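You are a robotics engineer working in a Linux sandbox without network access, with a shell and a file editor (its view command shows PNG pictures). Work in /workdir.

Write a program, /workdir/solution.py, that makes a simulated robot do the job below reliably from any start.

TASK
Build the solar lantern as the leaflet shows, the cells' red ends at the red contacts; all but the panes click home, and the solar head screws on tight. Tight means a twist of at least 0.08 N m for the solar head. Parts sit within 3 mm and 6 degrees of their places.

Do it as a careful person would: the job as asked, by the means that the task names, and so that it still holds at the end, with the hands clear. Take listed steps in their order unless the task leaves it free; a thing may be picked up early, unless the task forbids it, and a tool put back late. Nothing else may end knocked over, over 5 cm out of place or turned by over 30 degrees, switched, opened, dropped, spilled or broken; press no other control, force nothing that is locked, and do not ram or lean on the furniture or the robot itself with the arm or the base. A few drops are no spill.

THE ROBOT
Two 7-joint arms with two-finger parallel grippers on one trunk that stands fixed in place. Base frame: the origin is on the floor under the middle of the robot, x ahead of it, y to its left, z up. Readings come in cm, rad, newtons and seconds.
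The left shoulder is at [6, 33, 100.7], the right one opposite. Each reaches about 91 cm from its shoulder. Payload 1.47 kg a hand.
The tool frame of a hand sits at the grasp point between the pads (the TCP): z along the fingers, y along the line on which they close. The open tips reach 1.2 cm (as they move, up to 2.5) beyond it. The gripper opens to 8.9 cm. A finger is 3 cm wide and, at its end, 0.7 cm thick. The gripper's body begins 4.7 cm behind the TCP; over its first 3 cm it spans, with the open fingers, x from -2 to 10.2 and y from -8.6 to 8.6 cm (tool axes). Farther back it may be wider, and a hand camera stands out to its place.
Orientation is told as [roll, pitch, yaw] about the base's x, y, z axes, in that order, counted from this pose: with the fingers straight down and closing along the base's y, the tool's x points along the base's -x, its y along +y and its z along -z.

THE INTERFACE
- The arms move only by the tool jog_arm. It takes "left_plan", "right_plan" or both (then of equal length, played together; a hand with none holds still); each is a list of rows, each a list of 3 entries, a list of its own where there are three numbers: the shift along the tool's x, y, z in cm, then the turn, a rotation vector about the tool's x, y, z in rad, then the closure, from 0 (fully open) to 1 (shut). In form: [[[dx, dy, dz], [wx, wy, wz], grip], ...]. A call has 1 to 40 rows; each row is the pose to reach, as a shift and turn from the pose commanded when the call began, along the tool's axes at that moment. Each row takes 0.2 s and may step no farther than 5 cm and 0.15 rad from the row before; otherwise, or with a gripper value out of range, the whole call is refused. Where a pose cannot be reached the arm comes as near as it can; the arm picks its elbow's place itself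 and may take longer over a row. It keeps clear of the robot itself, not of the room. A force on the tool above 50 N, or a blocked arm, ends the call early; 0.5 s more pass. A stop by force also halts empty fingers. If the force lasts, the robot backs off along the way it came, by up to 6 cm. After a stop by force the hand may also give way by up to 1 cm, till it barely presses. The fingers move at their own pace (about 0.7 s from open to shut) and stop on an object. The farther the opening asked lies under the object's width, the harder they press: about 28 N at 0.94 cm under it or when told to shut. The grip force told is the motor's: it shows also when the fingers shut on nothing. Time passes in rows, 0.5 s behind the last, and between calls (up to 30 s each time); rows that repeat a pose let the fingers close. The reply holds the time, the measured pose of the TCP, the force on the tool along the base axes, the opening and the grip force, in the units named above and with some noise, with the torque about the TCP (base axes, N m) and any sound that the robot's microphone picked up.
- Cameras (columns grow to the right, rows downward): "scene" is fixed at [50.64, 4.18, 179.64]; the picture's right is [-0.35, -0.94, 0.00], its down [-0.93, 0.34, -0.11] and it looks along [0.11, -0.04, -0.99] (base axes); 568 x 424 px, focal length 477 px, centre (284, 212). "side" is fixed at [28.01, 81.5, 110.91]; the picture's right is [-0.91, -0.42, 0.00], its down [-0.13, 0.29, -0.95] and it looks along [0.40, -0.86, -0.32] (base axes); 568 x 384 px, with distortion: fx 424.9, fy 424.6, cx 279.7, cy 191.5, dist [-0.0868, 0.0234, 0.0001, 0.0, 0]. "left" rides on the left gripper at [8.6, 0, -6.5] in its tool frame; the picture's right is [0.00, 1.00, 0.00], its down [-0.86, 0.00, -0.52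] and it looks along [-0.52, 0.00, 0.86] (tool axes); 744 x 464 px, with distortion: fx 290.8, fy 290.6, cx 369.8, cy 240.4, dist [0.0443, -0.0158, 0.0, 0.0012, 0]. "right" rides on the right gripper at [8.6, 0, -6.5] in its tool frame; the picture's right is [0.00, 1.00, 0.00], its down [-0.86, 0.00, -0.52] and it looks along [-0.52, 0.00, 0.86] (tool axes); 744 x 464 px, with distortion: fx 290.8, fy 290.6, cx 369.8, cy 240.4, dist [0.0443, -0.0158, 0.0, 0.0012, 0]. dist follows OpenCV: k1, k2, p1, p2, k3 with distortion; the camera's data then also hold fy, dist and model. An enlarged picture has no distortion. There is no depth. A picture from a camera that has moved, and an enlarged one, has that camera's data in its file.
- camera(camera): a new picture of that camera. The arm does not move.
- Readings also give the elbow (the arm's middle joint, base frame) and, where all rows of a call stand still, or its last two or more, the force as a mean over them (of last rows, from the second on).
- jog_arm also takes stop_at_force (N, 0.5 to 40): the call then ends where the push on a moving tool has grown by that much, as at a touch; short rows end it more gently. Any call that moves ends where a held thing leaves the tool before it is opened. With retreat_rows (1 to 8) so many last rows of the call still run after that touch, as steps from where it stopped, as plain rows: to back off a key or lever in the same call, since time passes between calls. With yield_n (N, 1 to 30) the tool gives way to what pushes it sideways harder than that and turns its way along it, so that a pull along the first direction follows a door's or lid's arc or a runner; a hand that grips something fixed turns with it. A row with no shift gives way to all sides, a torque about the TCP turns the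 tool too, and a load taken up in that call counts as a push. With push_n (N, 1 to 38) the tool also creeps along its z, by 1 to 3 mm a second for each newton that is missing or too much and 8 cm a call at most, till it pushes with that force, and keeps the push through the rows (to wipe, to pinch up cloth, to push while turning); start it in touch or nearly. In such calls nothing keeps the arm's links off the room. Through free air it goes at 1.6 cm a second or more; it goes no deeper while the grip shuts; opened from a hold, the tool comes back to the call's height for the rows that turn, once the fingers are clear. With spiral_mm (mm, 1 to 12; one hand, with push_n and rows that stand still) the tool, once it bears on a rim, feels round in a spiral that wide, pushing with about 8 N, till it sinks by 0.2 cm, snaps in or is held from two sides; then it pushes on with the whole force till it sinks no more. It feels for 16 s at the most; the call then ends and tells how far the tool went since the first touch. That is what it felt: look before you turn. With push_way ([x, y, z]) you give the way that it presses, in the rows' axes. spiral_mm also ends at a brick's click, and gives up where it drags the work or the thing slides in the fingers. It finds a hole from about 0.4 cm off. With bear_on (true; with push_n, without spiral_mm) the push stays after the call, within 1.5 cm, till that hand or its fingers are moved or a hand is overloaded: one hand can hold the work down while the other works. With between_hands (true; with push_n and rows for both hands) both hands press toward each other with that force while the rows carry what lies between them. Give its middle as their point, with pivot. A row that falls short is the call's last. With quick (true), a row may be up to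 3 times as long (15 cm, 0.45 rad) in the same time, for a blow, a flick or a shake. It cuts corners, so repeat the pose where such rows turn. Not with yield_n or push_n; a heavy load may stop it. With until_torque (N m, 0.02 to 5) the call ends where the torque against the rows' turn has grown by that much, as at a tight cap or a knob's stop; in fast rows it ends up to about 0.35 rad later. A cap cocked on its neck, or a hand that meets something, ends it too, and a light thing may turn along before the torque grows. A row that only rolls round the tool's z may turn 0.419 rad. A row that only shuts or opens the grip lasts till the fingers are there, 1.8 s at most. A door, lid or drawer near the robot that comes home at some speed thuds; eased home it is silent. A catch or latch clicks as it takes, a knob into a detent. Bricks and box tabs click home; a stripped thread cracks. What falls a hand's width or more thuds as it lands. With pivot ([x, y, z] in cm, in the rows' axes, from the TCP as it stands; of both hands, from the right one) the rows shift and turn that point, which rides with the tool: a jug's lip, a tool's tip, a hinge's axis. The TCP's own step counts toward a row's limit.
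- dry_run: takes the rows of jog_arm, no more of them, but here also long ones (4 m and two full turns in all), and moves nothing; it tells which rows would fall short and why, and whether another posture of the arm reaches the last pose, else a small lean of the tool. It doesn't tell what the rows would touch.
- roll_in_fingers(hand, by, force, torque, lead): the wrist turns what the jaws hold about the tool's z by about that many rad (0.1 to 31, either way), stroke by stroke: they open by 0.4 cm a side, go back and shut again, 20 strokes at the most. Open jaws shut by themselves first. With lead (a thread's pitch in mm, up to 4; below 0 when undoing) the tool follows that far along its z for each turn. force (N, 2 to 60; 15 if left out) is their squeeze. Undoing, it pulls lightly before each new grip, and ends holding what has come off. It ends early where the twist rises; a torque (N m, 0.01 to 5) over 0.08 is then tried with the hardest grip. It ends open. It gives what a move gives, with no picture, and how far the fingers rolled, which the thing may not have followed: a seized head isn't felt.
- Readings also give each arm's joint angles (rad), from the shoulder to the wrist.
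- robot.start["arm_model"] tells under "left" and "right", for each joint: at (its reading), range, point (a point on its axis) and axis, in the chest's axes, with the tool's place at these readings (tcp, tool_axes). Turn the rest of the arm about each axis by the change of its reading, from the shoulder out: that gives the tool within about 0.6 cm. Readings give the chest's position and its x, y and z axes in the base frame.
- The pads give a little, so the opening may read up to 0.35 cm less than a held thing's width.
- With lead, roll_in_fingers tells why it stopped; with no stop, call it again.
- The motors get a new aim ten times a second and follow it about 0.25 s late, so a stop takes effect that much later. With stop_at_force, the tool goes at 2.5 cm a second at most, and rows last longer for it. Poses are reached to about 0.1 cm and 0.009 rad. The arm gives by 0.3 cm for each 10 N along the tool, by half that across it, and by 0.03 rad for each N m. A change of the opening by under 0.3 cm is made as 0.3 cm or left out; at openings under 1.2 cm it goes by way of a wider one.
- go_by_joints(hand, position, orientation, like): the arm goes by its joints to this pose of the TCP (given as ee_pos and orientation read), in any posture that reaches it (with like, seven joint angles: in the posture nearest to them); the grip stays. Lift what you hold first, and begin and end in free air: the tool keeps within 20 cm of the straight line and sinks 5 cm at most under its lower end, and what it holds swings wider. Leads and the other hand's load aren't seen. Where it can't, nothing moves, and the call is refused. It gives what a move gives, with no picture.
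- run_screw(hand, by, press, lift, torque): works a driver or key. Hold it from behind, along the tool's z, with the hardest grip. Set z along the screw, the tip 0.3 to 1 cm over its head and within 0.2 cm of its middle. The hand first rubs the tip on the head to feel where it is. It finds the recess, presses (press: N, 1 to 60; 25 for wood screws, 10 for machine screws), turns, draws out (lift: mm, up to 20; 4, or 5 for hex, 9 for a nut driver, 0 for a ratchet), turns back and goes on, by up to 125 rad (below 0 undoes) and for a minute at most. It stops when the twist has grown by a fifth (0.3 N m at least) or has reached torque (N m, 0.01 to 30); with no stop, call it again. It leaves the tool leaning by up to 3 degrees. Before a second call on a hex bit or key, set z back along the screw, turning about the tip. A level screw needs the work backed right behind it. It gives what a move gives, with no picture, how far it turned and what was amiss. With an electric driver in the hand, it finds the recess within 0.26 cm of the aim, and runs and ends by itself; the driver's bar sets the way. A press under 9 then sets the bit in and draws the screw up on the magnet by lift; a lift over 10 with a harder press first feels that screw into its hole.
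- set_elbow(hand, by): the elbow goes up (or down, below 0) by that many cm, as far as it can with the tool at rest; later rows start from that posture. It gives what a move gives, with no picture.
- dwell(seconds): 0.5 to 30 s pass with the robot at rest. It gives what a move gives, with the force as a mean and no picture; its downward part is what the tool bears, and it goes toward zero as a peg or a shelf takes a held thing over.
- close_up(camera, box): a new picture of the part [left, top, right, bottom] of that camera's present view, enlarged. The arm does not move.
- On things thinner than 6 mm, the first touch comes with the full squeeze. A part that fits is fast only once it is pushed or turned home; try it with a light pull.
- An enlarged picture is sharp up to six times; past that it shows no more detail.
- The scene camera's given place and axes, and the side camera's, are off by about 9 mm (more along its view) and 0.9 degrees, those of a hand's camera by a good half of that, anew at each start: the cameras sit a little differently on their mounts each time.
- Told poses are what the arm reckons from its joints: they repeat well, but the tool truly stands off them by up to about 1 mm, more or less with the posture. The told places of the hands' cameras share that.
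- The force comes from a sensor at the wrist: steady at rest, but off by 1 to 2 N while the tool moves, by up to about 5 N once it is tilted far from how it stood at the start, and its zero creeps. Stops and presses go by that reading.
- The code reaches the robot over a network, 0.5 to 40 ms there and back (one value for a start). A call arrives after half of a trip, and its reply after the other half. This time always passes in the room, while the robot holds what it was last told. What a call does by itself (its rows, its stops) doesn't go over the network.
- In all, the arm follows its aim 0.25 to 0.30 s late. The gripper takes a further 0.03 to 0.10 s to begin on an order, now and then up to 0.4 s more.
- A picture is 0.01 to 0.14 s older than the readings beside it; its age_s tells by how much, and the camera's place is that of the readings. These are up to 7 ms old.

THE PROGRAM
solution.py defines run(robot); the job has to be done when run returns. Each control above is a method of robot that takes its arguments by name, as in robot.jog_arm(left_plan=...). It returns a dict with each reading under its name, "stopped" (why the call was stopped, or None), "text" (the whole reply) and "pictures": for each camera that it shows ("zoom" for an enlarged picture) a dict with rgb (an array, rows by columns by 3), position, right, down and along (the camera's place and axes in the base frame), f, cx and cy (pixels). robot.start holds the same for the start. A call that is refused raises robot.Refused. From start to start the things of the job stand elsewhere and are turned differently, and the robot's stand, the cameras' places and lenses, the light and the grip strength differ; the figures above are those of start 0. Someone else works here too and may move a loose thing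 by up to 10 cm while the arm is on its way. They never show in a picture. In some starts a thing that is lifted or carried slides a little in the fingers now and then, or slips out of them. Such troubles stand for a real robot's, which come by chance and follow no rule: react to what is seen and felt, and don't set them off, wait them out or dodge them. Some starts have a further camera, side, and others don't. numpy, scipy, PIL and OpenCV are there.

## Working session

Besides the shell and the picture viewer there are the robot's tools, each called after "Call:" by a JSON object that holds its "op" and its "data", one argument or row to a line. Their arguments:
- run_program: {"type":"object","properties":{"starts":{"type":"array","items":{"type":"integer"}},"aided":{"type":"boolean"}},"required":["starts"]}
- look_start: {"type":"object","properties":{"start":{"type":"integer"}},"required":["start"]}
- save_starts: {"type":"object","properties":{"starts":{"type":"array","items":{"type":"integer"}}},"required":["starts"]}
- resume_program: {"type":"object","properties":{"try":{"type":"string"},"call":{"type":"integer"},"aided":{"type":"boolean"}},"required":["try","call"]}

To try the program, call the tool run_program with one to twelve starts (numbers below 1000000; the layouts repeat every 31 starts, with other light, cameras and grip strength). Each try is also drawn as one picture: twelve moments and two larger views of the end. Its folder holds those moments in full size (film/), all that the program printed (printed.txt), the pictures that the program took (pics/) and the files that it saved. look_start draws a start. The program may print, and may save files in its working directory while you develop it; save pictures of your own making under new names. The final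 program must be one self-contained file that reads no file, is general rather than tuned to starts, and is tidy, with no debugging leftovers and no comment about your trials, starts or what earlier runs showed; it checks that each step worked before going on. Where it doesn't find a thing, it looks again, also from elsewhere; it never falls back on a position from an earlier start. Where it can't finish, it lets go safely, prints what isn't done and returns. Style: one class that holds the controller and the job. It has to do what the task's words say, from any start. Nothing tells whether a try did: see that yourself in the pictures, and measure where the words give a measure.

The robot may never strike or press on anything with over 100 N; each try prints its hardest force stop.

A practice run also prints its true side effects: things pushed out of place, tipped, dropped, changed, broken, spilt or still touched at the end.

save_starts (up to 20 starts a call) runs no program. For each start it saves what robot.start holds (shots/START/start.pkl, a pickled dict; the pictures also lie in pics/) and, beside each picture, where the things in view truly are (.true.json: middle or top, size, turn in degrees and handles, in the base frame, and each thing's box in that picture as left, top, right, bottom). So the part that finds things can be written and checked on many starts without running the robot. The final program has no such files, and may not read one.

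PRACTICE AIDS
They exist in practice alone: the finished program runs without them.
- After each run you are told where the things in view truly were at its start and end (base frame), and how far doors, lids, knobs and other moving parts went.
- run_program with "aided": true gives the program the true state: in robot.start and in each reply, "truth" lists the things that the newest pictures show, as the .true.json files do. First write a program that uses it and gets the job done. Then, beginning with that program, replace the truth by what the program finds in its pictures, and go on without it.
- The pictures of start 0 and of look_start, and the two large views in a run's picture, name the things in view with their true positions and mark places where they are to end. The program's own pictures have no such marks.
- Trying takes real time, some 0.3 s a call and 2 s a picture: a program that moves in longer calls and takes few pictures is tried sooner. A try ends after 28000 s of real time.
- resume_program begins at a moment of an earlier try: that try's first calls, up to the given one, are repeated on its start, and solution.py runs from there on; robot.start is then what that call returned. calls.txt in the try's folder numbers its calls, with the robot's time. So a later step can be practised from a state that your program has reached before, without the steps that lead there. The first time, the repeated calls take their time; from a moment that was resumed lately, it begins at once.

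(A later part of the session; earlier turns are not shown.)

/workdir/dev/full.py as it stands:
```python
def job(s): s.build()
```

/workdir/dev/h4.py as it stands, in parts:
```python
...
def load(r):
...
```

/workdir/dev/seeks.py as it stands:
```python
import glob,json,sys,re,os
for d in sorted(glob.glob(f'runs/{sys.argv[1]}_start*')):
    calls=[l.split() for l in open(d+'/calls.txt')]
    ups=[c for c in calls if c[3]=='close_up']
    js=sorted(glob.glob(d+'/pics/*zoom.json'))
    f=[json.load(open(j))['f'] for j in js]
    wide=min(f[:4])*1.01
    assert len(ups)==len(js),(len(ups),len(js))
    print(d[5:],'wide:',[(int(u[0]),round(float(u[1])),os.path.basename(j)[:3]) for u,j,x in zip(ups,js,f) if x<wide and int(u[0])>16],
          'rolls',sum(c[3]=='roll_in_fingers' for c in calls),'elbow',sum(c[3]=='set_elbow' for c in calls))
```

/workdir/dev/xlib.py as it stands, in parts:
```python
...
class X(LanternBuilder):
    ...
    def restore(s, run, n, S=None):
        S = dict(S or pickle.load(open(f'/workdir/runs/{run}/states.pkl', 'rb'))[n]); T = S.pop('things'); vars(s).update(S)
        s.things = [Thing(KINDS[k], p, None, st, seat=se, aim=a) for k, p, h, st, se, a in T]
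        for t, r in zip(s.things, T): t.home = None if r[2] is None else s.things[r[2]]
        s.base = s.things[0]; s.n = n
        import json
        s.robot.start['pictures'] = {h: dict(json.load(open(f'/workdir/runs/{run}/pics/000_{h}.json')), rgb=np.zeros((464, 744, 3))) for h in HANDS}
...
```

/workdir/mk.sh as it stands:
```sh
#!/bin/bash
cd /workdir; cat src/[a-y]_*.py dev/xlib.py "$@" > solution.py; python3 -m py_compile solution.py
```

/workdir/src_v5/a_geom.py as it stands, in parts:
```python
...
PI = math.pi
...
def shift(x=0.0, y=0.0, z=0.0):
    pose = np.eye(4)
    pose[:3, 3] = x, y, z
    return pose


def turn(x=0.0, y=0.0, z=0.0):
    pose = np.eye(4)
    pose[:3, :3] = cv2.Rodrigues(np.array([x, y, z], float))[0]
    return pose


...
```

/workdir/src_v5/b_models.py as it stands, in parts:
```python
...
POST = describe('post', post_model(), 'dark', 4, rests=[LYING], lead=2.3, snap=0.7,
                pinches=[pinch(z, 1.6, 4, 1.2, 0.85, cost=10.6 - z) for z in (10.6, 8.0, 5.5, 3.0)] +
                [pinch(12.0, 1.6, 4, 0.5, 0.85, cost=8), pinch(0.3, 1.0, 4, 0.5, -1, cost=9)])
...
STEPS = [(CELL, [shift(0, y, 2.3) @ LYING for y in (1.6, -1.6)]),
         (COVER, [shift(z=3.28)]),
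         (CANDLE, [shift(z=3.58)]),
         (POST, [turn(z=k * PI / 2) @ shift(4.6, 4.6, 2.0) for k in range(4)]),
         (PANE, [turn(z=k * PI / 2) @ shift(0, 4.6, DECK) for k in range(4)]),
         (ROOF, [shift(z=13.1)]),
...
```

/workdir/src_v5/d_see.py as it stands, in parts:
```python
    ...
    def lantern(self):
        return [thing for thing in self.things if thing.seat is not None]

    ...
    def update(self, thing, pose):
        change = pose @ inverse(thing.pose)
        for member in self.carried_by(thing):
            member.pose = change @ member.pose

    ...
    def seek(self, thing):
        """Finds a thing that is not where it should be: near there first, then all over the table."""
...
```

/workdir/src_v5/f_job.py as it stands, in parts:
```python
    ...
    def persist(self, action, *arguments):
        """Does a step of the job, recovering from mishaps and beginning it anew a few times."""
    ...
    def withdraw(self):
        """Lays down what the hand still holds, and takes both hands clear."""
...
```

Call:
{"op": "run_program", "data": {
  "starts": [293,294,295,296,297,298,299,300,301,302,303,304]
}}

```text
start 293: the program ran to its end; ended at 755 s after 384 calls; force stops 0; side effects: none; picture: runs/071_start293/film.png
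truly, at the start (base frame, cm): lantern base middle [69.1, -6.5, 75.8], turned 61.0 degrees; lantern pane middle [68.2, -23.6, 79.6], turned -27.0 degrees; lantern pane middle [66.2, -27.5, 79.6], turned -27.0 degrees; lantern pane middle [64.1, -31.4, 79.6], turned -27.0 degrees; lantern pane middle [62.1, -35.3, 79.6], turned -27.0 degrees; rechargeable cell middle [50.9, 11.2, 75.2], turned -76.0 degrees; rechargeable cell middle [54.9, 12.2, 75.2], turned -76.0 degrees; battery cover middle [53.6, 0.1, 74.9], turned 19.0 degrees; electric candle middle [68.5, 7.2, 75.7], turned 176.0 degrees; corner post middle [50.5, -16.2, 80.6], turned -85.0 degrees; corner post middle [50.9, -21.0, 80.6], turned -85.0 degrees; corner post middle [51.2, -25.8, 80.6], turned -85.0 degrees; corner post middle [51.6, -30.6, 80.6], turned -85.0 degrees; lantern roof middle [69.8, 18.5, 77.0], turned -2.0 degrees; solar head middle [54.3, 30.2, 75.1], turned -75.0 degrees; cell rest middle [52.9, 11.7, 74.4], turned -76.0 degrees
truly, at the end (base frame, cm): lantern base middle [58.0, -2.8, 75.8], turned -11.0 degrees; lantern pane middle [62.6, -3.7, 82.7], turned 79.0 degrees; lantern pane middle [58.9, 1.7, 82.7], turned -10.0 degrees; lantern pane middle [57.2, -7.3, 82.7], turned -11.0 degrees; lantern pane middle [53.5, -2.1, 82.7], turned 79.0 degrees; rechargeable cell middle [57.7, -4.4, 76.3], turned -11.0 degrees; rechargeable cell middle [58.3, -1.3, 76.3], turned -10.0 degrees; battery cover middle [58.0, -2.8, 78.2], turned -11.0 degrees; electric candle middle [58.0, -2.8, 81.1], turned 57.0 degrees; corner post middle [63.4, 0.8, 82.1], turned 169.0 degrees; corner post middle [61.7, -8.2, 82.1], turned -101.0 degrees; corner post middle [54.3, 2.5, 82.1],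 turned -101.0 degrees; corner post middle [52.6, -6.5, 82.1], turned -101.0 degrees; lantern roof middle [58.0, -2.8, 90.1], turned -11.0 degrees; solar head middle [58.0, -2.8, 93.0], turned 61.0 degrees; post holder middle [51.0, -23.4, 75.1], turned -85.0 degrees
The lantern is built.

start 294: the program ran to its end; ended at 755 s after 380 calls; force stops 0; side effects: none; picture: runs/071_start294/film.png
truly, at the start (base frame, cm): lantern base middle [68.1, 1.9, 75.8], turned 108.0 degrees; lantern pane middle [72.8, -13.4, 79.6], turned -13.0 degrees; lantern pane middle [71.8, -17.7, 79.6], turned -13.0 degrees; lantern pane middle [70.8, -21.9, 79.6], turned -13.0 degrees; lantern pane middle [69.8, -26.2, 79.6], turned -13.0 degrees; rechargeable cell middle [57.4, 21.0, 75.2], turned -97.0 degrees; rechargeable cell middle [61.6, 20.4, 75.2], turned -97.0 degrees; battery cover middle [53.1, 5.0, 74.9], turned -176.0 degrees; electric candle middle [50.3, -11.0, 75.7], turned 175.0 degrees; corner post middle [55.2, -24.4, 80.6], turned -91.0 degrees; corner post middle [55.1, -29.2, 80.6], turned -91.0 degrees; corner post middle [55.0, -34.0, 80.6], turned -91.0 degrees; corner post middle [54.9, -38.8, 80.6], turned -91.0 degrees; lantern roof middle [75.2, 22.4, 77.0], turned -122.0 degrees; solar head middle [56.8, 31.7, 75.1], turned -102.0 degrees; cell rest middle [59.5, 20.7, 74.4], turned -97.0 degrees
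truly, at the end (base frame, cm): lantern base middle [57.1, -0.8, 75.8], turned 86.0 degrees; lantern pane middle [61.7, -1.1, 82.7], turned 86.0 degrees; lantern pane middle [56.8, -5.3, 82.7], turned -4.0 degrees; lantern pane middle [57.5, 3.8, 82.7], turned -4.0 degrees; lantern pane middle [52.6, -0.5, 82.7], turned 86.0 degrees; rechargeable cell middle [58.7, -0.9, 76.3], turned 86.0 degrees; rechargeable cell middle [55.6, -0.7, 76.3], turned 86.0 degrees; battery cover middle [57.1, -0.8, 78.2], turned 176.0 degrees; electric candle middle [57.1, -0.8, 81.1], turned 65.0 degrees; corner post middle [62.0, 3.5, 82.1], turned -94.0 degrees; corner post middle [61.4, -5.7, 82.1], turned -94.0 degrees; corner post middle [52.2, -5.0, 82.1], turned -94.0 degrees; corner post middle [52.9, 4.1, 82.1], turned 176.0 degrees; lantern roof middle [57.1, -0.8, 90.1], turned 175.0 degrees; solar head middle [57.1, -0.8, 93.0], turned 57.0 degrees; post holder middle [55.0, -31.6, 75.1], turned -91.0 degrees
The lantern is built.

start 295: the program ran to its end; ended at 806 s after 407 calls; force stops 0; side effects: none; picture: runs/071_start295/film.png
truly, at the start (base frame, cm): lantern base middle [71.0, -6.0, 75.8], turned -90.0 degrees; lantern pane middle [73.3, -26.9, 79.6], turned 10.0 degrees; lantern pane middle [74.1, -31.3, 79.6], turned 10.0 degrees; lantern pane middle [74.9, -35.6, 79.6], turned 10.0 degrees; lantern pane middle [75.6, -39.9, 79.6], turned 10.0 degrees; rechargeable cell middle [57.0, 7.0, 75.2], turned -86.0 degrees; rechargeable cell middle [61.2, 7.3, 75.2], turned -86.0 degrees; battery cover middle [57.3, -10.2, 74.9], turned 144.0 degrees; electric candle middle [80.5, -17.9, 75.7], turned -97.0 degrees; corner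 post middle [61.8, -26.9, 80.6], turned -98.0 degrees; corner post middle [61.1, -31.7, 80.6], turned -98.0 degrees; corner post middle [60.4, -36.4, 80.6], turned -98.0 degrees; corner post middle [59.8, -41.2, 80.6], turned -98.0 degrees; lantern roof middle [75.1, 23.8, 77.0], turned 149.0 degrees; solar head middle [74.8, 8.6, 75.1], turned 140.0 degrees; cell rest middle [59.1, 7.2, 74.4], turned -86.0 degrees
truly, at the end (base frame, cm): lantern base middle [59.4, -5.0, 75.8], turned 160.0 degrees; lantern pane middle [63.7, -6.5, 82.7], turned 71.0 degrees; lantern pane middle [60.9, -0.6, 82.7], turned -19.0 degrees; lantern pane middle [57.9, -9.3, 82.7], turned -19.0 degrees; lantern pane middle [55.0, -3.5, 82.7], turned 71.0 degrees; rechargeable cell middle [58.8, -6.5, 76.3], turned 160.0 degrees; rechargeable cell middle [59.9, -3.5, 76.3], turned 160.0 degrees; battery cover middle [59.4, -5.0, 78.2], turned 160.0 degrees; electric candle middle [59.4, -5.0, 81.1], turned -49.0 degrees; corner post middle [65.3, -2.2, 82.1], turned 160.0 degrees; corner post middle [62.2, -10.8, 82.1], turned -110.0 degrees; corner post middle [56.6, 0.9, 82.1], turned -110.0 degrees; corner post middle [53.5, -7.8, 82.1], turned -110.0 degrees; lantern roof middle [59.4, -5.0, 90.1], turned 70.0 degrees; solar head middle [59.4, -5.0, 93.0], turned -52.0 degrees; post holder middle [60.8, -34.1, 75.1], turned -98.0 degrees
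The lantern is built.

start 296: the program ran to its end; ended at 809 s after 409 calls; force stops 0; side effects: none; picture: runs/071_start296/film.png
truly, at the start (base frame, cm): lantern base middle [68.8, 3.3, 75.8], turned -1.0 degrees; lantern pane middle [64.5, -22.2, 79.6], turned 14.0 degrees; lantern pane middle [65.6, -26.5, 79.6], turned 14.0 degrees; lantern pane middle [66.6, -30.8, 79.6], turned 14.0 degrees; lantern pane middle [67.7, -35.0, 79.6], turned 14.0 degrees; rechargeable cell middle [50.8, 17.0, 75.2], turned -83.0 degrees; rechargeable cell middle [55.0, 17.6, 75.2], turned -83.0 degrees; battery cover middle [53.4, -2.6, 74.9], turned 163.0 degrees; electric candle middle [69.3, -9.1, 75.7], turned -127.0 degrees; corner post middle [49.8, -20.5, 80.6], turned -84.0 degrees; corner post middle [50.3, -25.3, 80.6], turned -84.0 degrees; corner post middle [50.8, -30.1, 80.6], turned -84.0 degrees; corner post middle [51.3, -34.9, 80.6], turned -84.0 degrees; lantern roof middle [56.2, 32.5, 77.0], turned -111.0 degrees; solar head middle [43.3, 33.1, 75.1], turned 28.0 degrees; cell rest middle [52.9, 17.3, 74.4], turned -83.0 degrees
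truly, at the end (base frame, cm): lantern base middle [57.1, -2.0, 75.8], turned -18.0 degrees; lantern pane middle [61.5, -3.3, 82.7], turned 72.0 degrees; lantern pane middle [55.8, -6.3, 82.7], turned -18.0 degrees; lantern pane middle [58.5, 2.5, 82.7], turned -18.0 degrees; lantern pane middle [52.7, -0.6, 82.7], turned 73.0 degrees; rechargeable cell middle [57.6, -0.5, 76.3], turned -18.0 degrees; rechargeable cell middle [56.6, -3.5, 76.3], turned -18.0 degrees; battery cover middle [57.1, -2.0, 78.2], turned 162.0 degrees; electric candle middle [57.1, -2.0, 81.1], turned -141.0 degrees; corner post middle [60.1, -7.7, 82.1], turned -108.0 degrees; corner post middle [62.9, 1.0, 82.1], turned -108.0 degrees; corner post middle [51.3, -4.9, 82.1], turned -108.0 degrees; corner post middle [54.1, 3.8, 82.1], turned -108.0 degrees; lantern roof middle [57.1, -2.0, 90.1], turned 162.0 degrees; solar head middle [57.1, -2.0, 93.0], turned 151.0 degrees; post holder middle [50.6, -27.7, 75.1], turned -84.0 degrees
The lantern is built.

start 297: the program ran to its end; ended at 803 s after 389 calls; force stops 0; side effects: none; picture: runs/071_start297/film.png
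truly, at the start (base frame, cm): lantern base middle [75.6, -1.6, 75.8], turned -131.0 degrees; lantern pane middle [67.6, -18.5, 79.6], turned 8.0 degrees; lantern pane middle [68.2, -22.9, 79.6], turned 8.0 degrees; lantern pane middle [68.8, -27.2, 79.6], turned 8.0 degrees; lantern pane middle [69.4, -31.6, 79.6], turned 8.0 degrees; rechargeable cell middle [61.5, 17.8, 75.2], turned -69.0 degrees; rechargeable cell middle [65.4, 19.3, 75.2], turned -69.0 degrees; battery cover middle [56.7, -5.0, 74.9], turned -65.0 degrees; electric candle middle [69.3, -42.0, 75.7], turned -69.0 degrees; corner post middle [55.0, -22.5, 80.6], turned -84.0 degrees; corner post middle [55.5, -27.2, 80.6], turned -84.0 degrees; corner post middle [56.0, -32.0, 80.6], turned -84.0 degrees; corner post middle [56.6, -36.8, 80.6], turned -84.0 degrees; lantern roof middle [79.2, 17.0, 77.0], turned -159.0 degrees; solar head middle [58.4, 30.0, 75.1], turned 158.0 degrees; cell rest middle [63.4, 18.5, 74.4], turned -69.0 degrees
truly, at the end (base frame, cm): lantern base middle [59.2, -5.0, 75.8], turned 161.0 degrees; lantern pane middle [63.6, -6.4, 82.7], turned 72.0 degrees; lantern pane middle [57.7, -9.3, 82.7], turned -18.0 degrees; lantern pane middle [60.6, -0.5, 82.7], turned -18.0 degrees; lantern pane middle [54.8, -3.6, 82.7], turned 72.0 degrees; rechargeable cell middle [59.7, -3.5, 76.3], turned 161.0 degrees; rechargeable cell middle [58.7, -6.5, 76.3], turned 162.0 degrees; battery cover middle [59.2, -5.0, 78.2], turned -109.0 degrees; electric candle middle [59.2, -5.0, 81.1], turned -141.0 degrees; corner post middle [62.1, -10.8, 82.1], turned -109.0 degrees; corner post middle [65.0, -2.1, 82.1], turned -109.0 degrees; corner post middle [53.4, -7.9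, 82.1], turned -109.0 degrees; corner post middle [56.3, 0.9, 82.1], turned -109.0 degrees; lantern roof middle [59.2, -5.0, 90.1], turned 162.0 degrees; solar head middle [59.2, -5.0, 93.0], turned -81.0 degrees; post holder middle [55.8, -29.6, 75.1], turned -84.0 degrees
The lantern is built.

start 298: the program ran to its end; ended at 806 s after 407 calls; force stops 0; side effects: none; picture: runs/071_start298/film.png
truly, at the start (base frame, cm): lantern base middle [74.4, -0.3, 75.8], turned 82.0 degrees; lantern pane middle [67.5, -16.9, 79.6], turned -18.0 degrees; lantern pane middle [66.1, -21.0, 79.6], turned -18.0 degrees; lantern pane middle [64.7, -25.2, 79.6], turned -18.0 degrees; lantern pane middle [63.4, -29.4, 79.6], turned -18.0 degrees; rechargeable cell middle [50.9, 9.0, 75.2], turned -90.0 degrees; rechargeable cell middle [55.1, 9.0, 75.2], turned -90.0 degrees; battery cover middle [57.5, -6.2, 74.9], turned -166.0 degrees; electric candle middle [57.3, 0.0, 75.7], turned -41.0 degrees; corner post middle [49.8, -26.5, 80.6], turned -80.0 degrees; corner post middle [50.6, -31.3, 80.6], turned -80.0 degrees; corner post middle [51.4, -36.0, 80.6], turned -80.0 degrees; corner post middle [52.3, -40.7, 80.6], turned -80.0 degrees; lantern roof middle [67.7, 24.0, 77.0], turned -39.0 degrees; solar head middle [52.2, 19.1, 75.1], turned 53.0 degrees; cell rest middle [53.0, 9.0, 74.4], turned -90.0 degrees
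truly, at the end (base frame, cm): lantern base middle [58.0, -2.7, 75.8], turned -17.0 degrees; lantern pane middle [62.5, -4.0, 82.7], turned 74.0 degrees; lantern pane middle [56.8, -7.2, 82.7], turned -16.0 degrees; lantern pane middle [59.3, 1.7, 82.7], turned -16.0 degrees; lantern pane middle [53.6, -1.5, 82.7], turned 73.0 degrees; rechargeable cell middle [58.5, -1.2, 76.3], turned -17.0 degrees; rechargeable cell middle [57.6, -4.3, 76.3], turned -16.0 degrees; battery cover middle [58.0, -2.7, 78.2], turned -107.0 degrees; electric candle middle [58.0, -2.7, 81.1], turned 85.0 degrees; corner post middle [61.1, -8.5, 82.1], turned -107.0 degrees; corner post middle [63.8, 0.3, 82.1], turned -107.0 degrees; corner post middle [52.3, -5.8, 82.1], turned -107.0 degrees; corner post middle [55.0, 3.0, 82.1], turned -107.0 degrees; lantern roof middle [58.0, -2.7, 90.1], turned -107.0 degrees; solar head middle [58.0, -2.7, 93.0], turned -164.0 degrees; post holder middle [51.0, -33.6, 75.1], turned -80.0 degrees
The lantern is built.

start 299: the program ran to its end; ended at 766 s after 385 calls; force stops 0; side effects: none; picture: runs/071_start299/film.png
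truly, at the start (base frame, cm): lantern base middle [71.2, 7.9, 75.8], turned 123.0 degrees; lantern pane middle [70.1, -22.5, 79.6], turned -23.0 degrees; lantern pane middle [68.4, -26.5, 79.6], turned -23.0 degrees; lantern pane middle [66.7, -30.6, 79.6], turned -23.0 degrees; lantern pane middle [65.0, -34.6, 79.6], turned -23.0 degrees; rechargeable cell middle [52.8, 17.5, 75.2], turned -94.0 degrees; rechargeable cell middle [56.9, 17.2, 75.2], turned -94.0 degrees; battery cover middle [52.3, -3.3, 74.9], turned 154.0 degrees; electric candle middle [74.4, -11.4, 75.7], turned -109.0 degrees; corner post middle [52.3, -20.2, 80.6], turned -87.0 degrees; corner post middle [52.5, -25.0, 80.6], turned -87.0 degrees; corner post middle [52.8, -29.8, 80.6], turned -87.0 degrees; corner post middle [53.1, -34.6, 80.6], turned -87.0 degrees; lantern roof middle [69.5, 28.2, 77.0], turned -126.0 degrees; solar head middle [54.5, 38.0, 75.1], turned -98.0 degrees; post holder middle [52.7, -27.4, 75.1], turned -87.0 degrees
truly, at the end (base frame, cm): lantern base middle [58.0, -3.7, 75.8], turned 71.0 degrees; lantern pane middle [62.4, -5.1, 82.7], turned 72.0 degrees; lantern pane middle [59.4, 0.6, 82.7], turned -19.0 degrees; lantern pane middle [56.6, -8.0, 82.7], turned -18.0 degrees; lantern pane middle [53.6, -2.3, 82.7], turned 71.0 degrees; rechargeable cell middle [59.5, -4.2, 76.3], turned 71.0 degrees; rechargeable cell middle [56.5, -3.2, 76.3], turned 71.0 degrees; battery cover middle [58.0, -3.7, 78.2], turned 161.0 degrees; electric candle middle [58.0, -3.7, 81.1], turned 36.0 degrees; corner post middle [63.8, -0.8, 82.1], turned -109.0 degrees; corner post middle [60.9, -9.5, 82.1], turned -108.0 degrees; corner post middle [55.1, 2.1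, 82.1], turned -108.0 degrees; corner post middle [52.1, -6.6, 82.1], turned -109.0 degrees; lantern roof middle [58.0, -3.7, 90.1], turned 161.0 degrees; solar head middle [58.0, -3.7, 93.0], turned 6.0 degrees; post holder middle [52.7, -27.4, 75.1], turned -87.0 degrees
The lantern is built.

start 300: the program ran to its end; ended at 761 s after 376 calls; force stops 0; side effects: none; picture: runs/071_start300/film.png
truly, at the start (base frame, cm): lantern base middle [73.8, 0.3, 75.8], turned -99.0 degrees; lantern pane middle [66.8, -22.6, 79.6], turned 9.0 degrees; lantern pane middle [67.5, -27.0, 79.6], turned 9.0 degrees; lantern pane middle [68.2, -31.3, 79.6], turned 9.0 degrees; lantern pane middle [68.9, -35.7, 79.6], turned 9.0 degrees; rechargeable cell middle [57.1, 14.0, 75.2], turned -100.0 degrees; rechargeable cell middle [61.2, 13.2, 75.2], turned -100.0 degrees; battery cover middle [57.3, -10.9, 74.9], turned -169.0 degrees; electric candle middle [81.6, -14.0, 75.7], turned -96.0 degrees; corner post middle [56.2, -20.4, 80.6], turned -93.0 degrees; corner post middle [55.9, -25.2, 80.6], turned -93.0 degrees; corner post middle [55.7, -30.0, 80.6], turned -93.0 degrees; corner post middle [55.4, -34.8, 80.6], turned -93.0 degrees; lantern roof middle [74.5, 20.0, 77.0], turned -153.0 degrees; solar head middle [57.7, 27.6, 75.1], turned -7.0 degrees; post holder middle [55.8, -27.6, 75.1], turned -93.0 degrees
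truly, at the end (base frame, cm): lantern base middle [59.3, -4.7, 75.8], turned 168.0 degrees; lantern pane middle [63.8, -5.7, 82.7], turned 79.0 degrees; lantern pane middle [58.5, -9.3, 82.7], turned -11.0 degrees; lantern pane middle [60.2, -0.2, 82.7], turned -11.0 degrees; lantern pane middle [54.8, -3.9, 82.7], turned 79.0 degrees; rechargeable cell middle [59.6, -3.1, 76.3], turned 168.0 degrees; rechargeable cell middle [59.0, -6.3, 76.3], turned 169.0 degrees; battery cover middle [59.3, -4.7, 78.2], turned 168.0 degrees; electric candle middle [59.3, -4.7, 81.2], turned -79.0 degrees; corner post middle [62.9, -10.2, 82.1], turned 168.0 degrees; corner post middle [64.8, -1.1, 82.1], turned -101.0 degrees; corner post middle [53.9, -8.3, 82.1], turned -101.0 degrees; corner post middle [55.7, 0.7, 82.1], turned -101.0 degrees; lantern roof middle [59.3, -4.7, 90.1], turned 168.0 degrees; solar head middle [59.3, -4.7, 93.0], turned 124.0 degrees; post holder middle [55.8, -27.6, 75.1], turned -93.0 degrees
The lantern is built.

start 301: the program ran to its end; ended at 425 s after 235 calls; force stops 0; side effects: none; picture: runs/071_start301/film.png
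truly, at the start (base frame, cm): lantern base middle [58.3, 1.8, 75.8], turned -170.0 degrees; lantern pane middle [53.6, -11.3, 79.6], turned 17.0 degrees; lantern pane middle [54.9, -15.5, 79.6], turned 17.0 degrees; lantern pane middle [56.2, -19.7, 79.6], turned 17.0 degrees; lantern pane middle [57.5, -23.9, 79.6], turned 17.0 degrees; rechargeable cell middle [36.0, 14.4, 75.2], turned -103.0 degrees; rechargeable cell middle [40.1, 13.4, 75.2], turned -103.0 degrees; battery cover middle [42.7, 0.5, 74.9], turned -62.0 degrees; electric candle middle [40.9, -11.1, 75.7], turned 27.0 degrees; corner post middle [38.8, -20.4, 80.6], turned -94.0 degrees; corner post middle [38.5, -25.1, 80.6], turned -94.0 degrees; corner post middle [38.2, -29.9, 80.6], turned -94.0 degrees; corner post middle [37.9, -34.7, 80.6], turned -94.0 degrees; lantern roof middle [64.0, 26.8, 77.0], turned -151.0 degrees; solar head middle [45.7, 23.3, 75.1], turned -95.0 degrees; post holder middle [38.3, -27.5, 75.1], turned -94.0 degrees
truly, at the end (base frame, cm): lantern base middle [55.8, 1.0, 75.8], turned -180.0 degrees; lantern pane middle [53.6, -11.3, 79.6], turned 17.0 degrees; lantern pane middle [54.9, -15.5, 79.6], turned 17.0 degrees; lantern pane middle [56.2, -19.7, 79.6], turned 17.0 degrees; lantern pane middle [57.6, -24.0, 79.6], turned 17.0 degrees; rechargeable cell middle [55.8, 2.6, 76.3], turned -180.0 degrees; rechargeable cell middle [55.8, -0.6, 76.3], turned -180.0 degrees; battery cover middle [55.8, 1.0, 78.2], turned -90.0 degrees; electric candle middle [55.8, 1.0, 81.1], turned 67.0 degrees; corner post middle [60.5, -3.6, 82.1], turned -90.0 degrees; corner post middle [49.4, -23.7, 76.5], turned -88.0 degrees; corner post middle [38.2, -29.9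, 80.6], turned -93.0 degrees; corner post middle [37.9, -34.7, 80.6], turned -93.0 degrees; lantern roof middle [64.0, 26.8, 77.0], turned -151.0 degrees; solar head middle [45.7, 23.3, 75.1], turned -95.0 degrees; post holder middle [38.3, -27.5, 75.1], turned -93.0 degrees
Stopped: there is no clear way for the arm. Not built in: post, post, post, pane, pane, pane, pane, roof, solar head.

start 302: the program ran to its end; ended at 813 s after 414 calls; force stops 0; side effects: none; picture: runs/071_start302/film.png
truly, at the start (base frame, cm): lantern base middle [69.0, 0.4, 75.8], turned 106.0 degrees; lantern pane middle [70.1, -28.3, 79.6], turned 5.0 degrees; lantern pane middle [70.5, -32.6, 79.6], turned 5.0 degrees; lantern pane middle [70.9, -37.0, 79.6], turned 5.0 degrees; lantern pane middle [71.3, -41.4, 79.6], turned 5.0 degrees; rechargeable cell middle [51.1, 13.6, 75.2], turned -122.0 degrees; rechargeable cell middle [54.7, 11.4, 75.2], turned -122.0 degrees; battery cover middle [53.8, -7.3, 74.9], turned -168.0 degrees; electric candle middle [76.5, -16.2, 75.7], turned -143.0 degrees; corner post middle [57.9, -21.1, 80.6], turned -93.0 degrees; corner post middle [57.7, -25.9, 80.6], turned -93.0 degrees; corner post middle [57.4, -30.7, 80.6], turned -93.0 degrees; corner post middle [57.2, -35.5, 80.6], turned -93.0 degrees; lantern roof middle [84.4, 17.7, 77.0], turned 5.0 degrees; solar head middle [68.5, 28.1, 75.1], turned 31.0 degrees; cell rest middle [52.9, 12.5, 74.4], turned -122.0 degrees
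truly, at the end (base frame, cm): lantern base middle [58.2, -3.5, 75.8], turned 71.0 degrees; lantern pane middle [62.6, -5.1, 82.7], turned 71.0 degrees; lantern pane middle [59.7, 0.8, 82.7], turned -18.0 degrees; lantern pane middle [56.8, -7.9, 82.7], turned -19.0 degrees; lantern pane middle [53.8, -2.1, 82.7], turned 71.0 degrees; rechargeable cell middle [59.7, -4.1, 76.3], turned 71.0 degrees; rechargeable cell middle [56.7, -3.0, 76.3], turned 71.0 degrees; battery cover middle [58.2, -3.5, 78.2], turned 161.0 degrees; electric candle middle [58.2, -3.5, 81.1], turned -164.0 degrees; corner post middle [64.1, -0.7, 82.1], turned 161.0 degrees; corner post middle [61.1, -9.4, 82.1], turned -109.0 degrees; corner post middle [55.3, 2.3, 82.1], turned -109.0 degrees; corner post middle [52.4, -6.4, 82.1], turned -109.0 degrees; lantern roof middle [58.2, -3.5, 90.1], turned -109.0 degrees; solar head middle [58.2, -3.5, 93.0], turned 161.0 degrees; post holder middle [57.5, -28.3, 75.1], turned -93.0 degrees
The lantern is built.

start 303: the program ran to its end; ended at 725 s after 365 calls; force stops 0; side effects: none; picture: runs/071_start303/film.png
truly, at the start (base frame, cm): lantern base middle [65.1, 2.7, 75.8], turned -94.0 degrees; lantern pane middle [59.3, -21.2, 79.6], turned 29.0 degrees; lantern pane middle [61.4, -25.1, 79.6], turned 29.0 degrees; lantern pane middle [63.6, -28.9, 79.6], turned 29.0 degrees; lantern pane middle [65.7, -32.7, 79.6], turned 29.0 degrees; rechargeable cell middle [47.2, 15.2, 75.2], turned -103.0 degrees; rechargeable cell middle [51.3, 14.3, 75.2], turned -103.0 degrees; battery cover middle [44.9, 0.4, 74.9], turned 150.0 degrees; electric candle middle [53.8, -4.8, 75.7], turned 84.0 degrees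; corner post middle [48.8, -19.7, 80.6], turned -91.0 degrees; corner post middle [48.7, -24.5, 80.6], turned -91.0 degrees; corner post middle [48.6, -29.3, 80.6], turned -91.0 degrees; corner post middle [48.5, -34.1, 80.6], turned -91.0 degrees; lantern roof middle [62.7, 29.1, 77.0], turned -151.0 degrees; solar head middle [48.1, 25.7, 75.1], turned 172.0 degrees; post holder middle [48.7, -26.9, 75.1], turned -91.0 degrees
truly, at the end (base frame, cm): lantern base middle [58.1, -3.8, 75.8], turned -110.0 degrees; lantern pane middle [62.5, -5.4, 82.7], turned 70.0 degrees; lantern pane middle [59.7, 0.6, 82.7], turned -20.0 degrees; lantern pane middle [56.6, -8.0, 82.7], turned -20.0 degrees; lantern pane middle [53.8, -2.2, 82.7], turned 70.0 degrees; rechargeable cell middle [59.7, -4.3, 76.3], turned -110.0 degrees; rechargeable cell middle [56.7, -3.2, 76.3], turned -111.0 degrees; battery cover middle [58.1, -3.8, 78.2], turned 160.0 degrees; electric candle middle [58.1, -3.8, 81.1], turned -32.0 degrees; corner post middle [60.9, -9.7, 82.1], turned 160.0 degrees; corner post middle [64.1, -1.0, 82.1], turned -110.0 degrees; corner post middle [55.4, 2.2, 82.1], turned -111.0 degrees; corner post middle [52.2, -6.5, 82.1], turned -110.0 degrees; lantern roof middle [58.1, -3.8, 90.1], turned 160.0 degrees; solar head middle [58.1, -3.8, 93.0], turned -69.0 degrees; post holder middle [48.7, -26.9, 75.1], turned -91.0 degrees
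The lantern is built.

start 304: the program ran to its end; ended at 700 s after 359 calls; force stops 0; side effects: none; picture: runs/071_start304/film.png
truly, at the start (base frame, cm): lantern base middle [65.9, -2.7, 75.8], turned 155.0 degrees; lantern pane middle [72.5, -16.7, 79.6], turned -15.0 degrees; lantern pane middle [71.4, -20.9, 79.6], turned -15.0 degrees; lantern pane middle [70.2, -25.2, 79.6], turned -15.0 degrees; lantern pane middle [69.1, -29.4, 79.6], turned -15.0 degrees; rechargeable cell middle [59.7, 13.8, 75.2], turned -58.0 degrees; rechargeable cell middle [63.2, 16.0, 75.2], turned -58.0 degrees; battery cover middle [63.2, 30.4, 74.9], turned 159.0 degrees; electric candle middle [80.0, 8.5, 75.7], turned 122.0 degrees; corner post middle [54.5, -22.8, 80.6], turned -81.0 degrees; corner post middle [55.2, -27.6, 80.6], turned -81.0 degrees; corner post middle [55.9, -32.3, 80.6], turned -81.0 degrees; corner post middle [56.7, -37.1, 80.6], turned -81.0 degrees; lantern roof middle [79.7, 23.4, 77.0], turned 94.0 degrees; solar head middle [71.7, 11.5, 75.1], turned -180.0 degrees; post holder middle [55.6, -29.9, 75.1], turned -81.0 degrees
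truly, at the end (base frame, cm): lantern base middle [58.9, -5.0, 75.8], turned 168.0 degrees; lantern pane middle [63.4, -5.9, 82.7], turned 78.0 degrees; lantern pane middle [59.8, -0.4, 82.7], turned -12.0 degrees; lantern pane middle [57.9, -9.4, 82.7], turned -12.0 degrees; lantern pane middle [54.4, -4.0, 82.7], turned 79.0 degrees; rechargeable cell middle [58.6, -6.5, 76.3], turned 168.0 degrees; rechargeable cell middle [59.2, -3.4, 76.3], turned 168.0 degrees; battery cover middle [58.9, -5.0, 78.2], turned 78.0 degrees; electric candle middle [58.9, -5.0, 81.2], turned 102.0 degrees; corner post middle [64.4, -1.4, 82.1], turned -102.0 degrees; corner post middle [62.4, -10.4, 82.1], turned -102.0 degrees; corner post middle [53.4, -8.5, 82.1], turned -102.0 degrees; corner post middle [55.4, 0.5, 82.1], turned -102.0 degrees; lantern roof middle [58.9, -5.0, 90.1], turned 78.0 degrees; solar head middle [58.9, -5.0, 93.0], turned -42.0 degrees; post holder middle [55.6, -29.9, 75.1], turned -81.0 degrees
The lantern is built.
```

View /workdir/runs/071_start301/film.png

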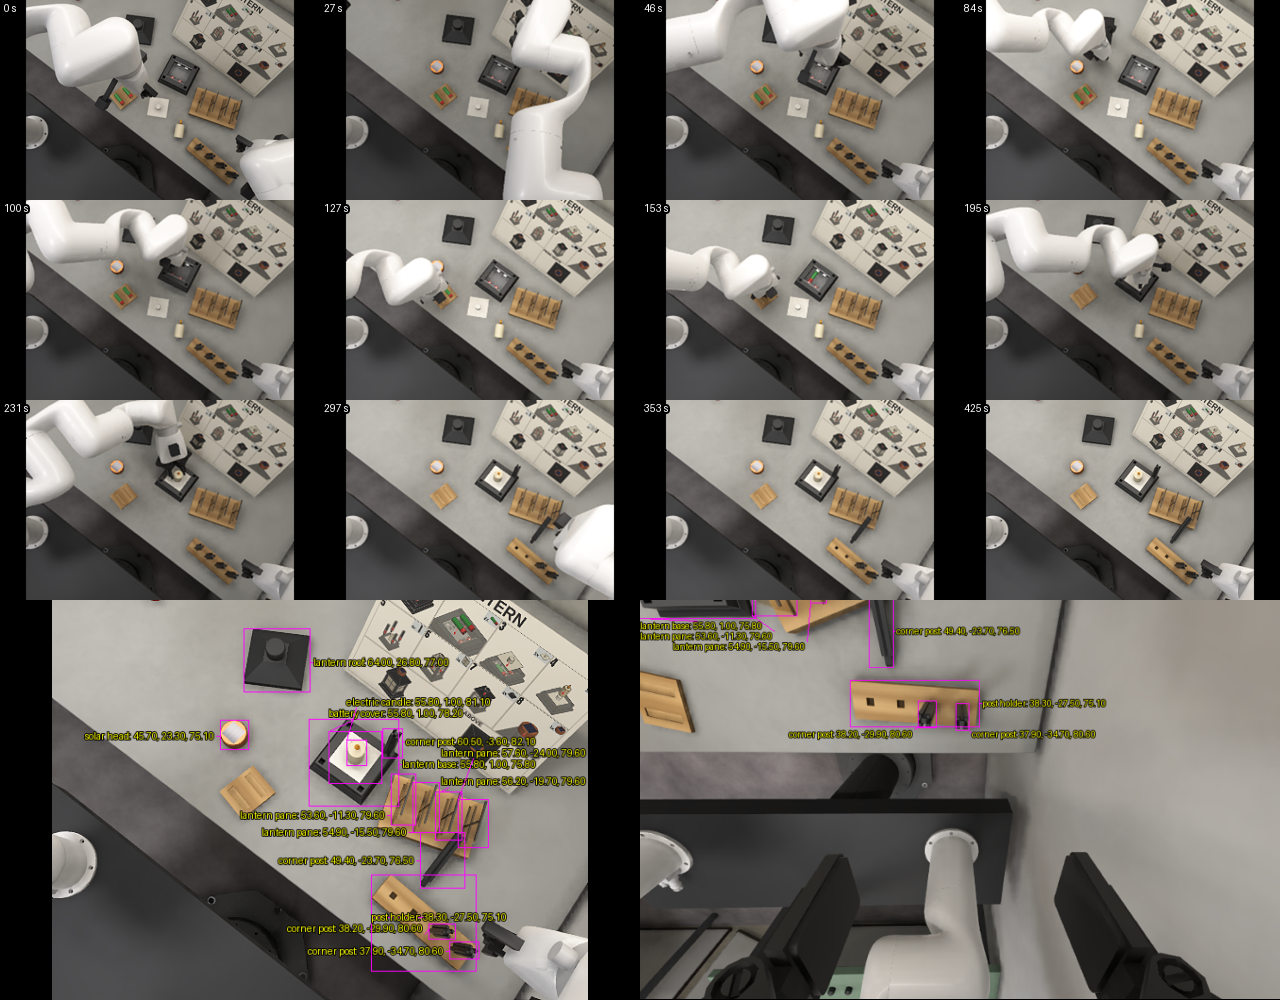

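```bash
cd /workdir && python3 dev/seeks.py 071 | cut -c1-230; awk '$1>=185{printf "%s%s(%s) ",$1,substr($4,1,1),$2}' runs/071_start301/calls.txt
```

```text
071_start293 wide: [(30, 61, '038'), (33, 68, '042'), (152, 273, '182'), (154, 275, '184'), (156, 276, '186'), (158, 278, '189'), (358, 650, '404')] rolls 1 elbow 0
071_start294 wide: [(30, 63, '038'), (33, 71, '042'), (35, 80, '045'), (148, 279, '179'), (150, 281, '181'), (152, 282, '183'), (155, 286, '186')] rolls 1 elbow 0
071_start295 wide: [(30, 60, '038'), (33, 69, '042'), (35, 78, '045'), (169, 306, '201')] rolls 1 elbow 0
071_start296 wide: [(30, 60, '038'), (33, 68, '042'), (362, 661, '408'), (364, 666, '410'), (366, 669, '412')] rolls 1 elbow 0
071_start297 wide: [(30, 61, '038'), (33, 69, '042'), (170, 334, '202'), (172, 336, '204')] rolls 1 elbow 0
071_start298 wide: [(29, 64, '037'), (171, 298, '202'), (173, 300, '204'), (175, 301, '206'), (177, 303, '208'), (379, 701, '425'), (381, 704, '427')] rolls 1 elbow 0
071_start299 wide: [(30, 62, '038'), (33, 70, '042'), (35, 78, '045'), (170, 315, '204'), (172, 316, '206'), (174, 318, '208'), (176, 319, '210')] rolls 1 elbow 0
071_start300 wide: [(30, 61, '038'), (33, 70, '042'), (35, 80, '045'), (348, 653, '393'), (350, 656, '395')] rolls 1 elbow 0
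071_start301 wide: [(30, 58, '038'), (33, 65, '042'), (129, 224, '156'), (131, 225, '158'), (169, 299, '201'), (171, 303, '203'), (173, 305, '205'), (178, 321, '211'), (180, 323, '213'), (183, 329, '216'), (188, 340, '222'), (190,
071_start302 wide: [(30, 60, '038'), (33, 68, '042'), (167, 303, '199'), (169, 305, '201'), (171, 306, '203')] rolls 1 elbow 0
071_start303 wide: [(30, 60, '038'), (33, 67, '042'), (149, 263, '179'), (151, 265, '181')] rolls 1 elbow 0
071_start304 wide: [(30, 58, '038'), (33, 67, '042'), (133, 238, '160'), (135, 239, '163')] rolls 1 elbow 0
185g(336.2) 186g(338.6) 187j(339.9) 188c(339.9) 189g(341.2) 190c(341.2) 191g(343.2) 192g(346.5) 193c(346.5) 194j(350.9) 195g(352.8) 196g(355.1) 197j(356.4) 198c(356.4) 199g(357.8) 200c(357.8) 201g(359.7) 202g(362.5) 203c(362.5) 204j(367.3) 205g(369.2) 206g(372.4) 207j(373.9) 208c(374.0) 209g(375.4) 210c(375.4) 211g(378.2) 212g(381.4) 213c(381.4) 214j(385.8) 215g(388.5) 216g(391.7) 217j(393.0) 218c(393.0) 219g(394.3) 220c(394.4) 221g(396.3) 222g(398.8) 223c(398.8) 224j(403.4) 225g(405.3) 226g(408.7) 227j(410.0) 228c(410.0) 229g(412.1) 230c(412.2) 231g(414.9) 232g(417.8) 233c(417.8) 234j(423.2) 235g(425.1) 
```

```bash
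cd /workdir && ./mk.sh dev/full.py
```

```text
(no output)
```

Call:
{"op": "run_program", "data": {
  "starts": [301]
}}

```text
start 301: the program ran to its end; ended at 738 s after 364 calls; force stops 0; side effects: none; picture: runs/072_start301/film.png
truly, at the start (base frame, cm): lantern base middle [58.3, 1.8, 75.8], turned -170.0 degrees; lantern pane middle [53.6, -11.3, 79.6], turned 17.0 degrees; lantern pane middle [54.9, -15.5, 79.6], turned 17.0 degrees; lantern pane middle [56.2, -19.7, 79.6], turned 17.0 degrees; lantern pane middle [57.5, -23.9, 79.6], turned 17.0 degrees; rechargeable cell middle [36.0, 14.4, 75.2], turned -103.0 degrees; rechargeable cell middle [40.1, 13.4, 75.2], turned -103.0 degrees; battery cover middle [42.7, 0.5, 74.9], turned -62.0 degrees; electric candle middle [40.9, -11.1, 75.7], turned 27.0 degrees; corner post middle [38.8, -20.4, 80.6], turned -94.0 degrees; corner post middle [38.5, -25.1, 80.6], turned -94.0 degrees; corner post middle [38.2, -29.9, 80.6], turned -94.0 degrees; corner post middle [37.9, -34.7, 80.6], turned -94.0 degrees; lantern roof middle [64.0, 26.8, 77.0], turned -151.0 degrees; solar head middle [45.7, 23.3, 75.1], turned -95.0 degrees; post holder middle [38.3, -27.5, 75.1], turned -94.0 degrees
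truly, at the end (base frame, cm): lantern base middle [55.9, 1.1, 75.8], turned 175.0 degrees; lantern pane middle [60.5, 0.7, 82.7], turned 85.0 degrees; lantern pane middle [55.5, -3.5, 82.7], turned -5.0 degrees; lantern pane middle [56.3, 5.6, 82.7], turned -5.0 degrees; lantern pane middle [51.3, 1.5, 82.7], turned 85.0 degrees; rechargeable cell middle [55.7, -0.5, 76.3], turned 175.0 degrees; rechargeable cell middle [56.0, 2.7, 76.3], turned 175.0 degrees; battery cover middle [55.9, 1.1, 78.2], turned -95.0 degrees; electric candle middle [55.9, 1.1, 81.1], turned -163.0 degrees; corner post middle [60.0, -3.9, 82.1], turned -96.0 degrees; corner post middle [60.9, 5.3, 82.1], turned 175.0 degrees; corner post middle [50.9, -3.1, 82.1], turned -95.0 degrees; corner post middle [51.7, 6.1, 82.1], turned -95.0 degrees; lantern roof middle [55.9, 1.1, 90.1], turned 175.0 degrees; solar head middle [55.9, 1.1, 93.0], turned 76.0 degrees; post holder middle [38.3, -27.5, 75.1], turned -94.0 degrees
The lantern is built.
```

```bash
cd /workdir && awk '$1>=150 && $1<=184{printf "%s%s(%s) ",$1,substr($4,1,1),$2}' runs/071_start301/calls.txt; echo; grep "^STEP\|^PICK post" runs/072_start301/log.txt | sed -n 7,14p
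cat > dev/s10.py <<'E'
def job(s):
    S=pickle.load(open('/workdir/runs/072_start301/states.pkl','rb'))
    n=[k for k in S if sum(t[0]=='post' and t[4] is not None for t in S[k]['things'])==1][0]
    s.restore('072_start301',n); s.active='right'; s.closure['right']=1.
    s.update(s.base, shift(55.8,1.0,s.table)@turn(z=PI))
    t=max((t for t in s.things if t.kind is POST and t.stowed),key=lambda t:t.pose[1,3])
    t.pose=shift(46,-21,s.table); t.aim=s.lantern()[-1].seat@turn(z=PI/2); t.aim=None
    s.seek(t); seats=[ss for kd,ss in STEPS if kd is POST][0]
    for _ in range(2): s.persist(s.fit_part,POST,seats)
    s.withdraw(); print('done')
E
./mk.sh dev/s10.py
```

```text
150j(267.2) 151j(268.9) 152j(270.5) 153j(271.8) 154c(271.9) 155j(273.7) 156j(276.8) 157g(279.6) 158j(283.9) 159c(283.9) 160j(285.1) 161j(287.2) 162j(288.6) 163j(289.9) 164j(292.0) 165j(293.2) 166c(293.2) 167g(297.3) 168j(298.9) 169c(298.9) 170g(302.9) 171c(302.9) 172g(304.9) 173c(304.9) 174j(314.6) 175g(315.9) 176g(319.1) 177j(321.2) 178c(321.3) 179g(322.7) 180c(322.7) 181g(325.5) 182g(328.7) 183c(328.7) 184j(333.5) 
STEP 115 fit_part candle
STEP 135 fit_part post
PICK post right call 135 [ 38.9  -20.4   74.59] -> [60.45 -3.43 75.9 ] cost 1.49
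STEP 155 fit_part post
PICK post right call 155 [ 38.6  -25.19  74.58] -> [60.55  5.56 75.99] cost 1.16
STEP 173 fit_part post
PICK post right call 173 [ 38.3  -29.98  74.58] -> [51.44 -3.67 76.01] cost 0.88
STEP 193 fit_part post
```

Call:
{"op": "resume_program", "data": {
  "try": "071_start301",
  "call": 166
}}

```text
start 301: the program ran to its end; ended at 425 s after 70 calls; force stops 0; side effects: none; picture: runs/073_start301/film.png
truly, at the start (base frame, cm): lantern base middle [58.3, 1.8, 75.8], turned -170.0 degrees; lantern pane middle [53.6, -11.3, 79.6], turned 17.0 degrees; lantern pane middle [54.9, -15.5, 79.6], turned 17.0 degrees; lantern pane middle [56.2, -19.7, 79.6], turned 17.0 degrees; lantern pane middle [57.5, -23.9, 79.6], turned 17.0 degrees; rechargeable cell middle [36.0, 14.4, 75.2], turned -103.0 degrees; rechargeable cell middle [40.1, 13.4, 75.2], turned -103.0 degrees; battery cover middle [42.7, 0.5, 74.9], turned -62.0 degrees; electric candle middle [40.9, -11.1, 75.7], turned 27.0 degrees; corner post middle [38.8, -20.4, 80.6], turned -94.0 degrees; corner post middle [38.5, -25.1, 80.6], turned -94.0 degrees; corner post middle [38.2, -29.9, 80.6], turned -94.0 degrees; corner post middle [37.9, -34.7, 80.6], turned -94.0 degrees; lantern roof middle [64.0, 26.8, 77.0], turned -151.0 degrees; solar head middle [45.7, 23.3, 75.1], turned -95.0 degrees; post holder middle [38.3, -27.5, 75.1], turned -94.0 degrees
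truly, at the end (base frame, cm): lantern base middle [55.8, 1.0, 75.8], turned -180.0 degrees; lantern pane middle [53.6, -11.3, 79.6], turned 17.0 degrees; lantern pane middle [54.9, -15.5, 79.6], turned 17.0 degrees; lantern pane middle [56.2, -19.7, 79.6], turned 17.0 degrees; lantern pane middle [57.6, -24.0, 79.6], turned 17.0 degrees; rechargeable cell middle [55.8, 2.6, 76.3], turned -180.0 degrees; rechargeable cell middle [55.8, -0.6, 76.3], turned -180.0 degrees; battery cover middle [55.8, 1.0, 78.2], turned -90.0 degrees; electric candle middle [55.8, 1.0, 81.1], turned 67.0 degrees; corner post middle [60.5, -3.6, 82.1], turned -90.0 degrees; corner post middle [49.4, -23.7, 76.5], turned -88.0 degrees; corner post middle [38.2, -29.9, 80.6], turned -93.0 degrees; corner post middle [37.9, -34.7, 80.6], turned -93.0 degrees; lantern roof middle [64.0, 26.8, 77.0], turned -151.0 degrees; solar head middle [45.7, 23.3, 75.1], turned -95.0 degrees; post holder middle [38.3, -27.5, 75.1], turned -93.0 degrees
EXC Mishap('there is no clear way for the arm')
```

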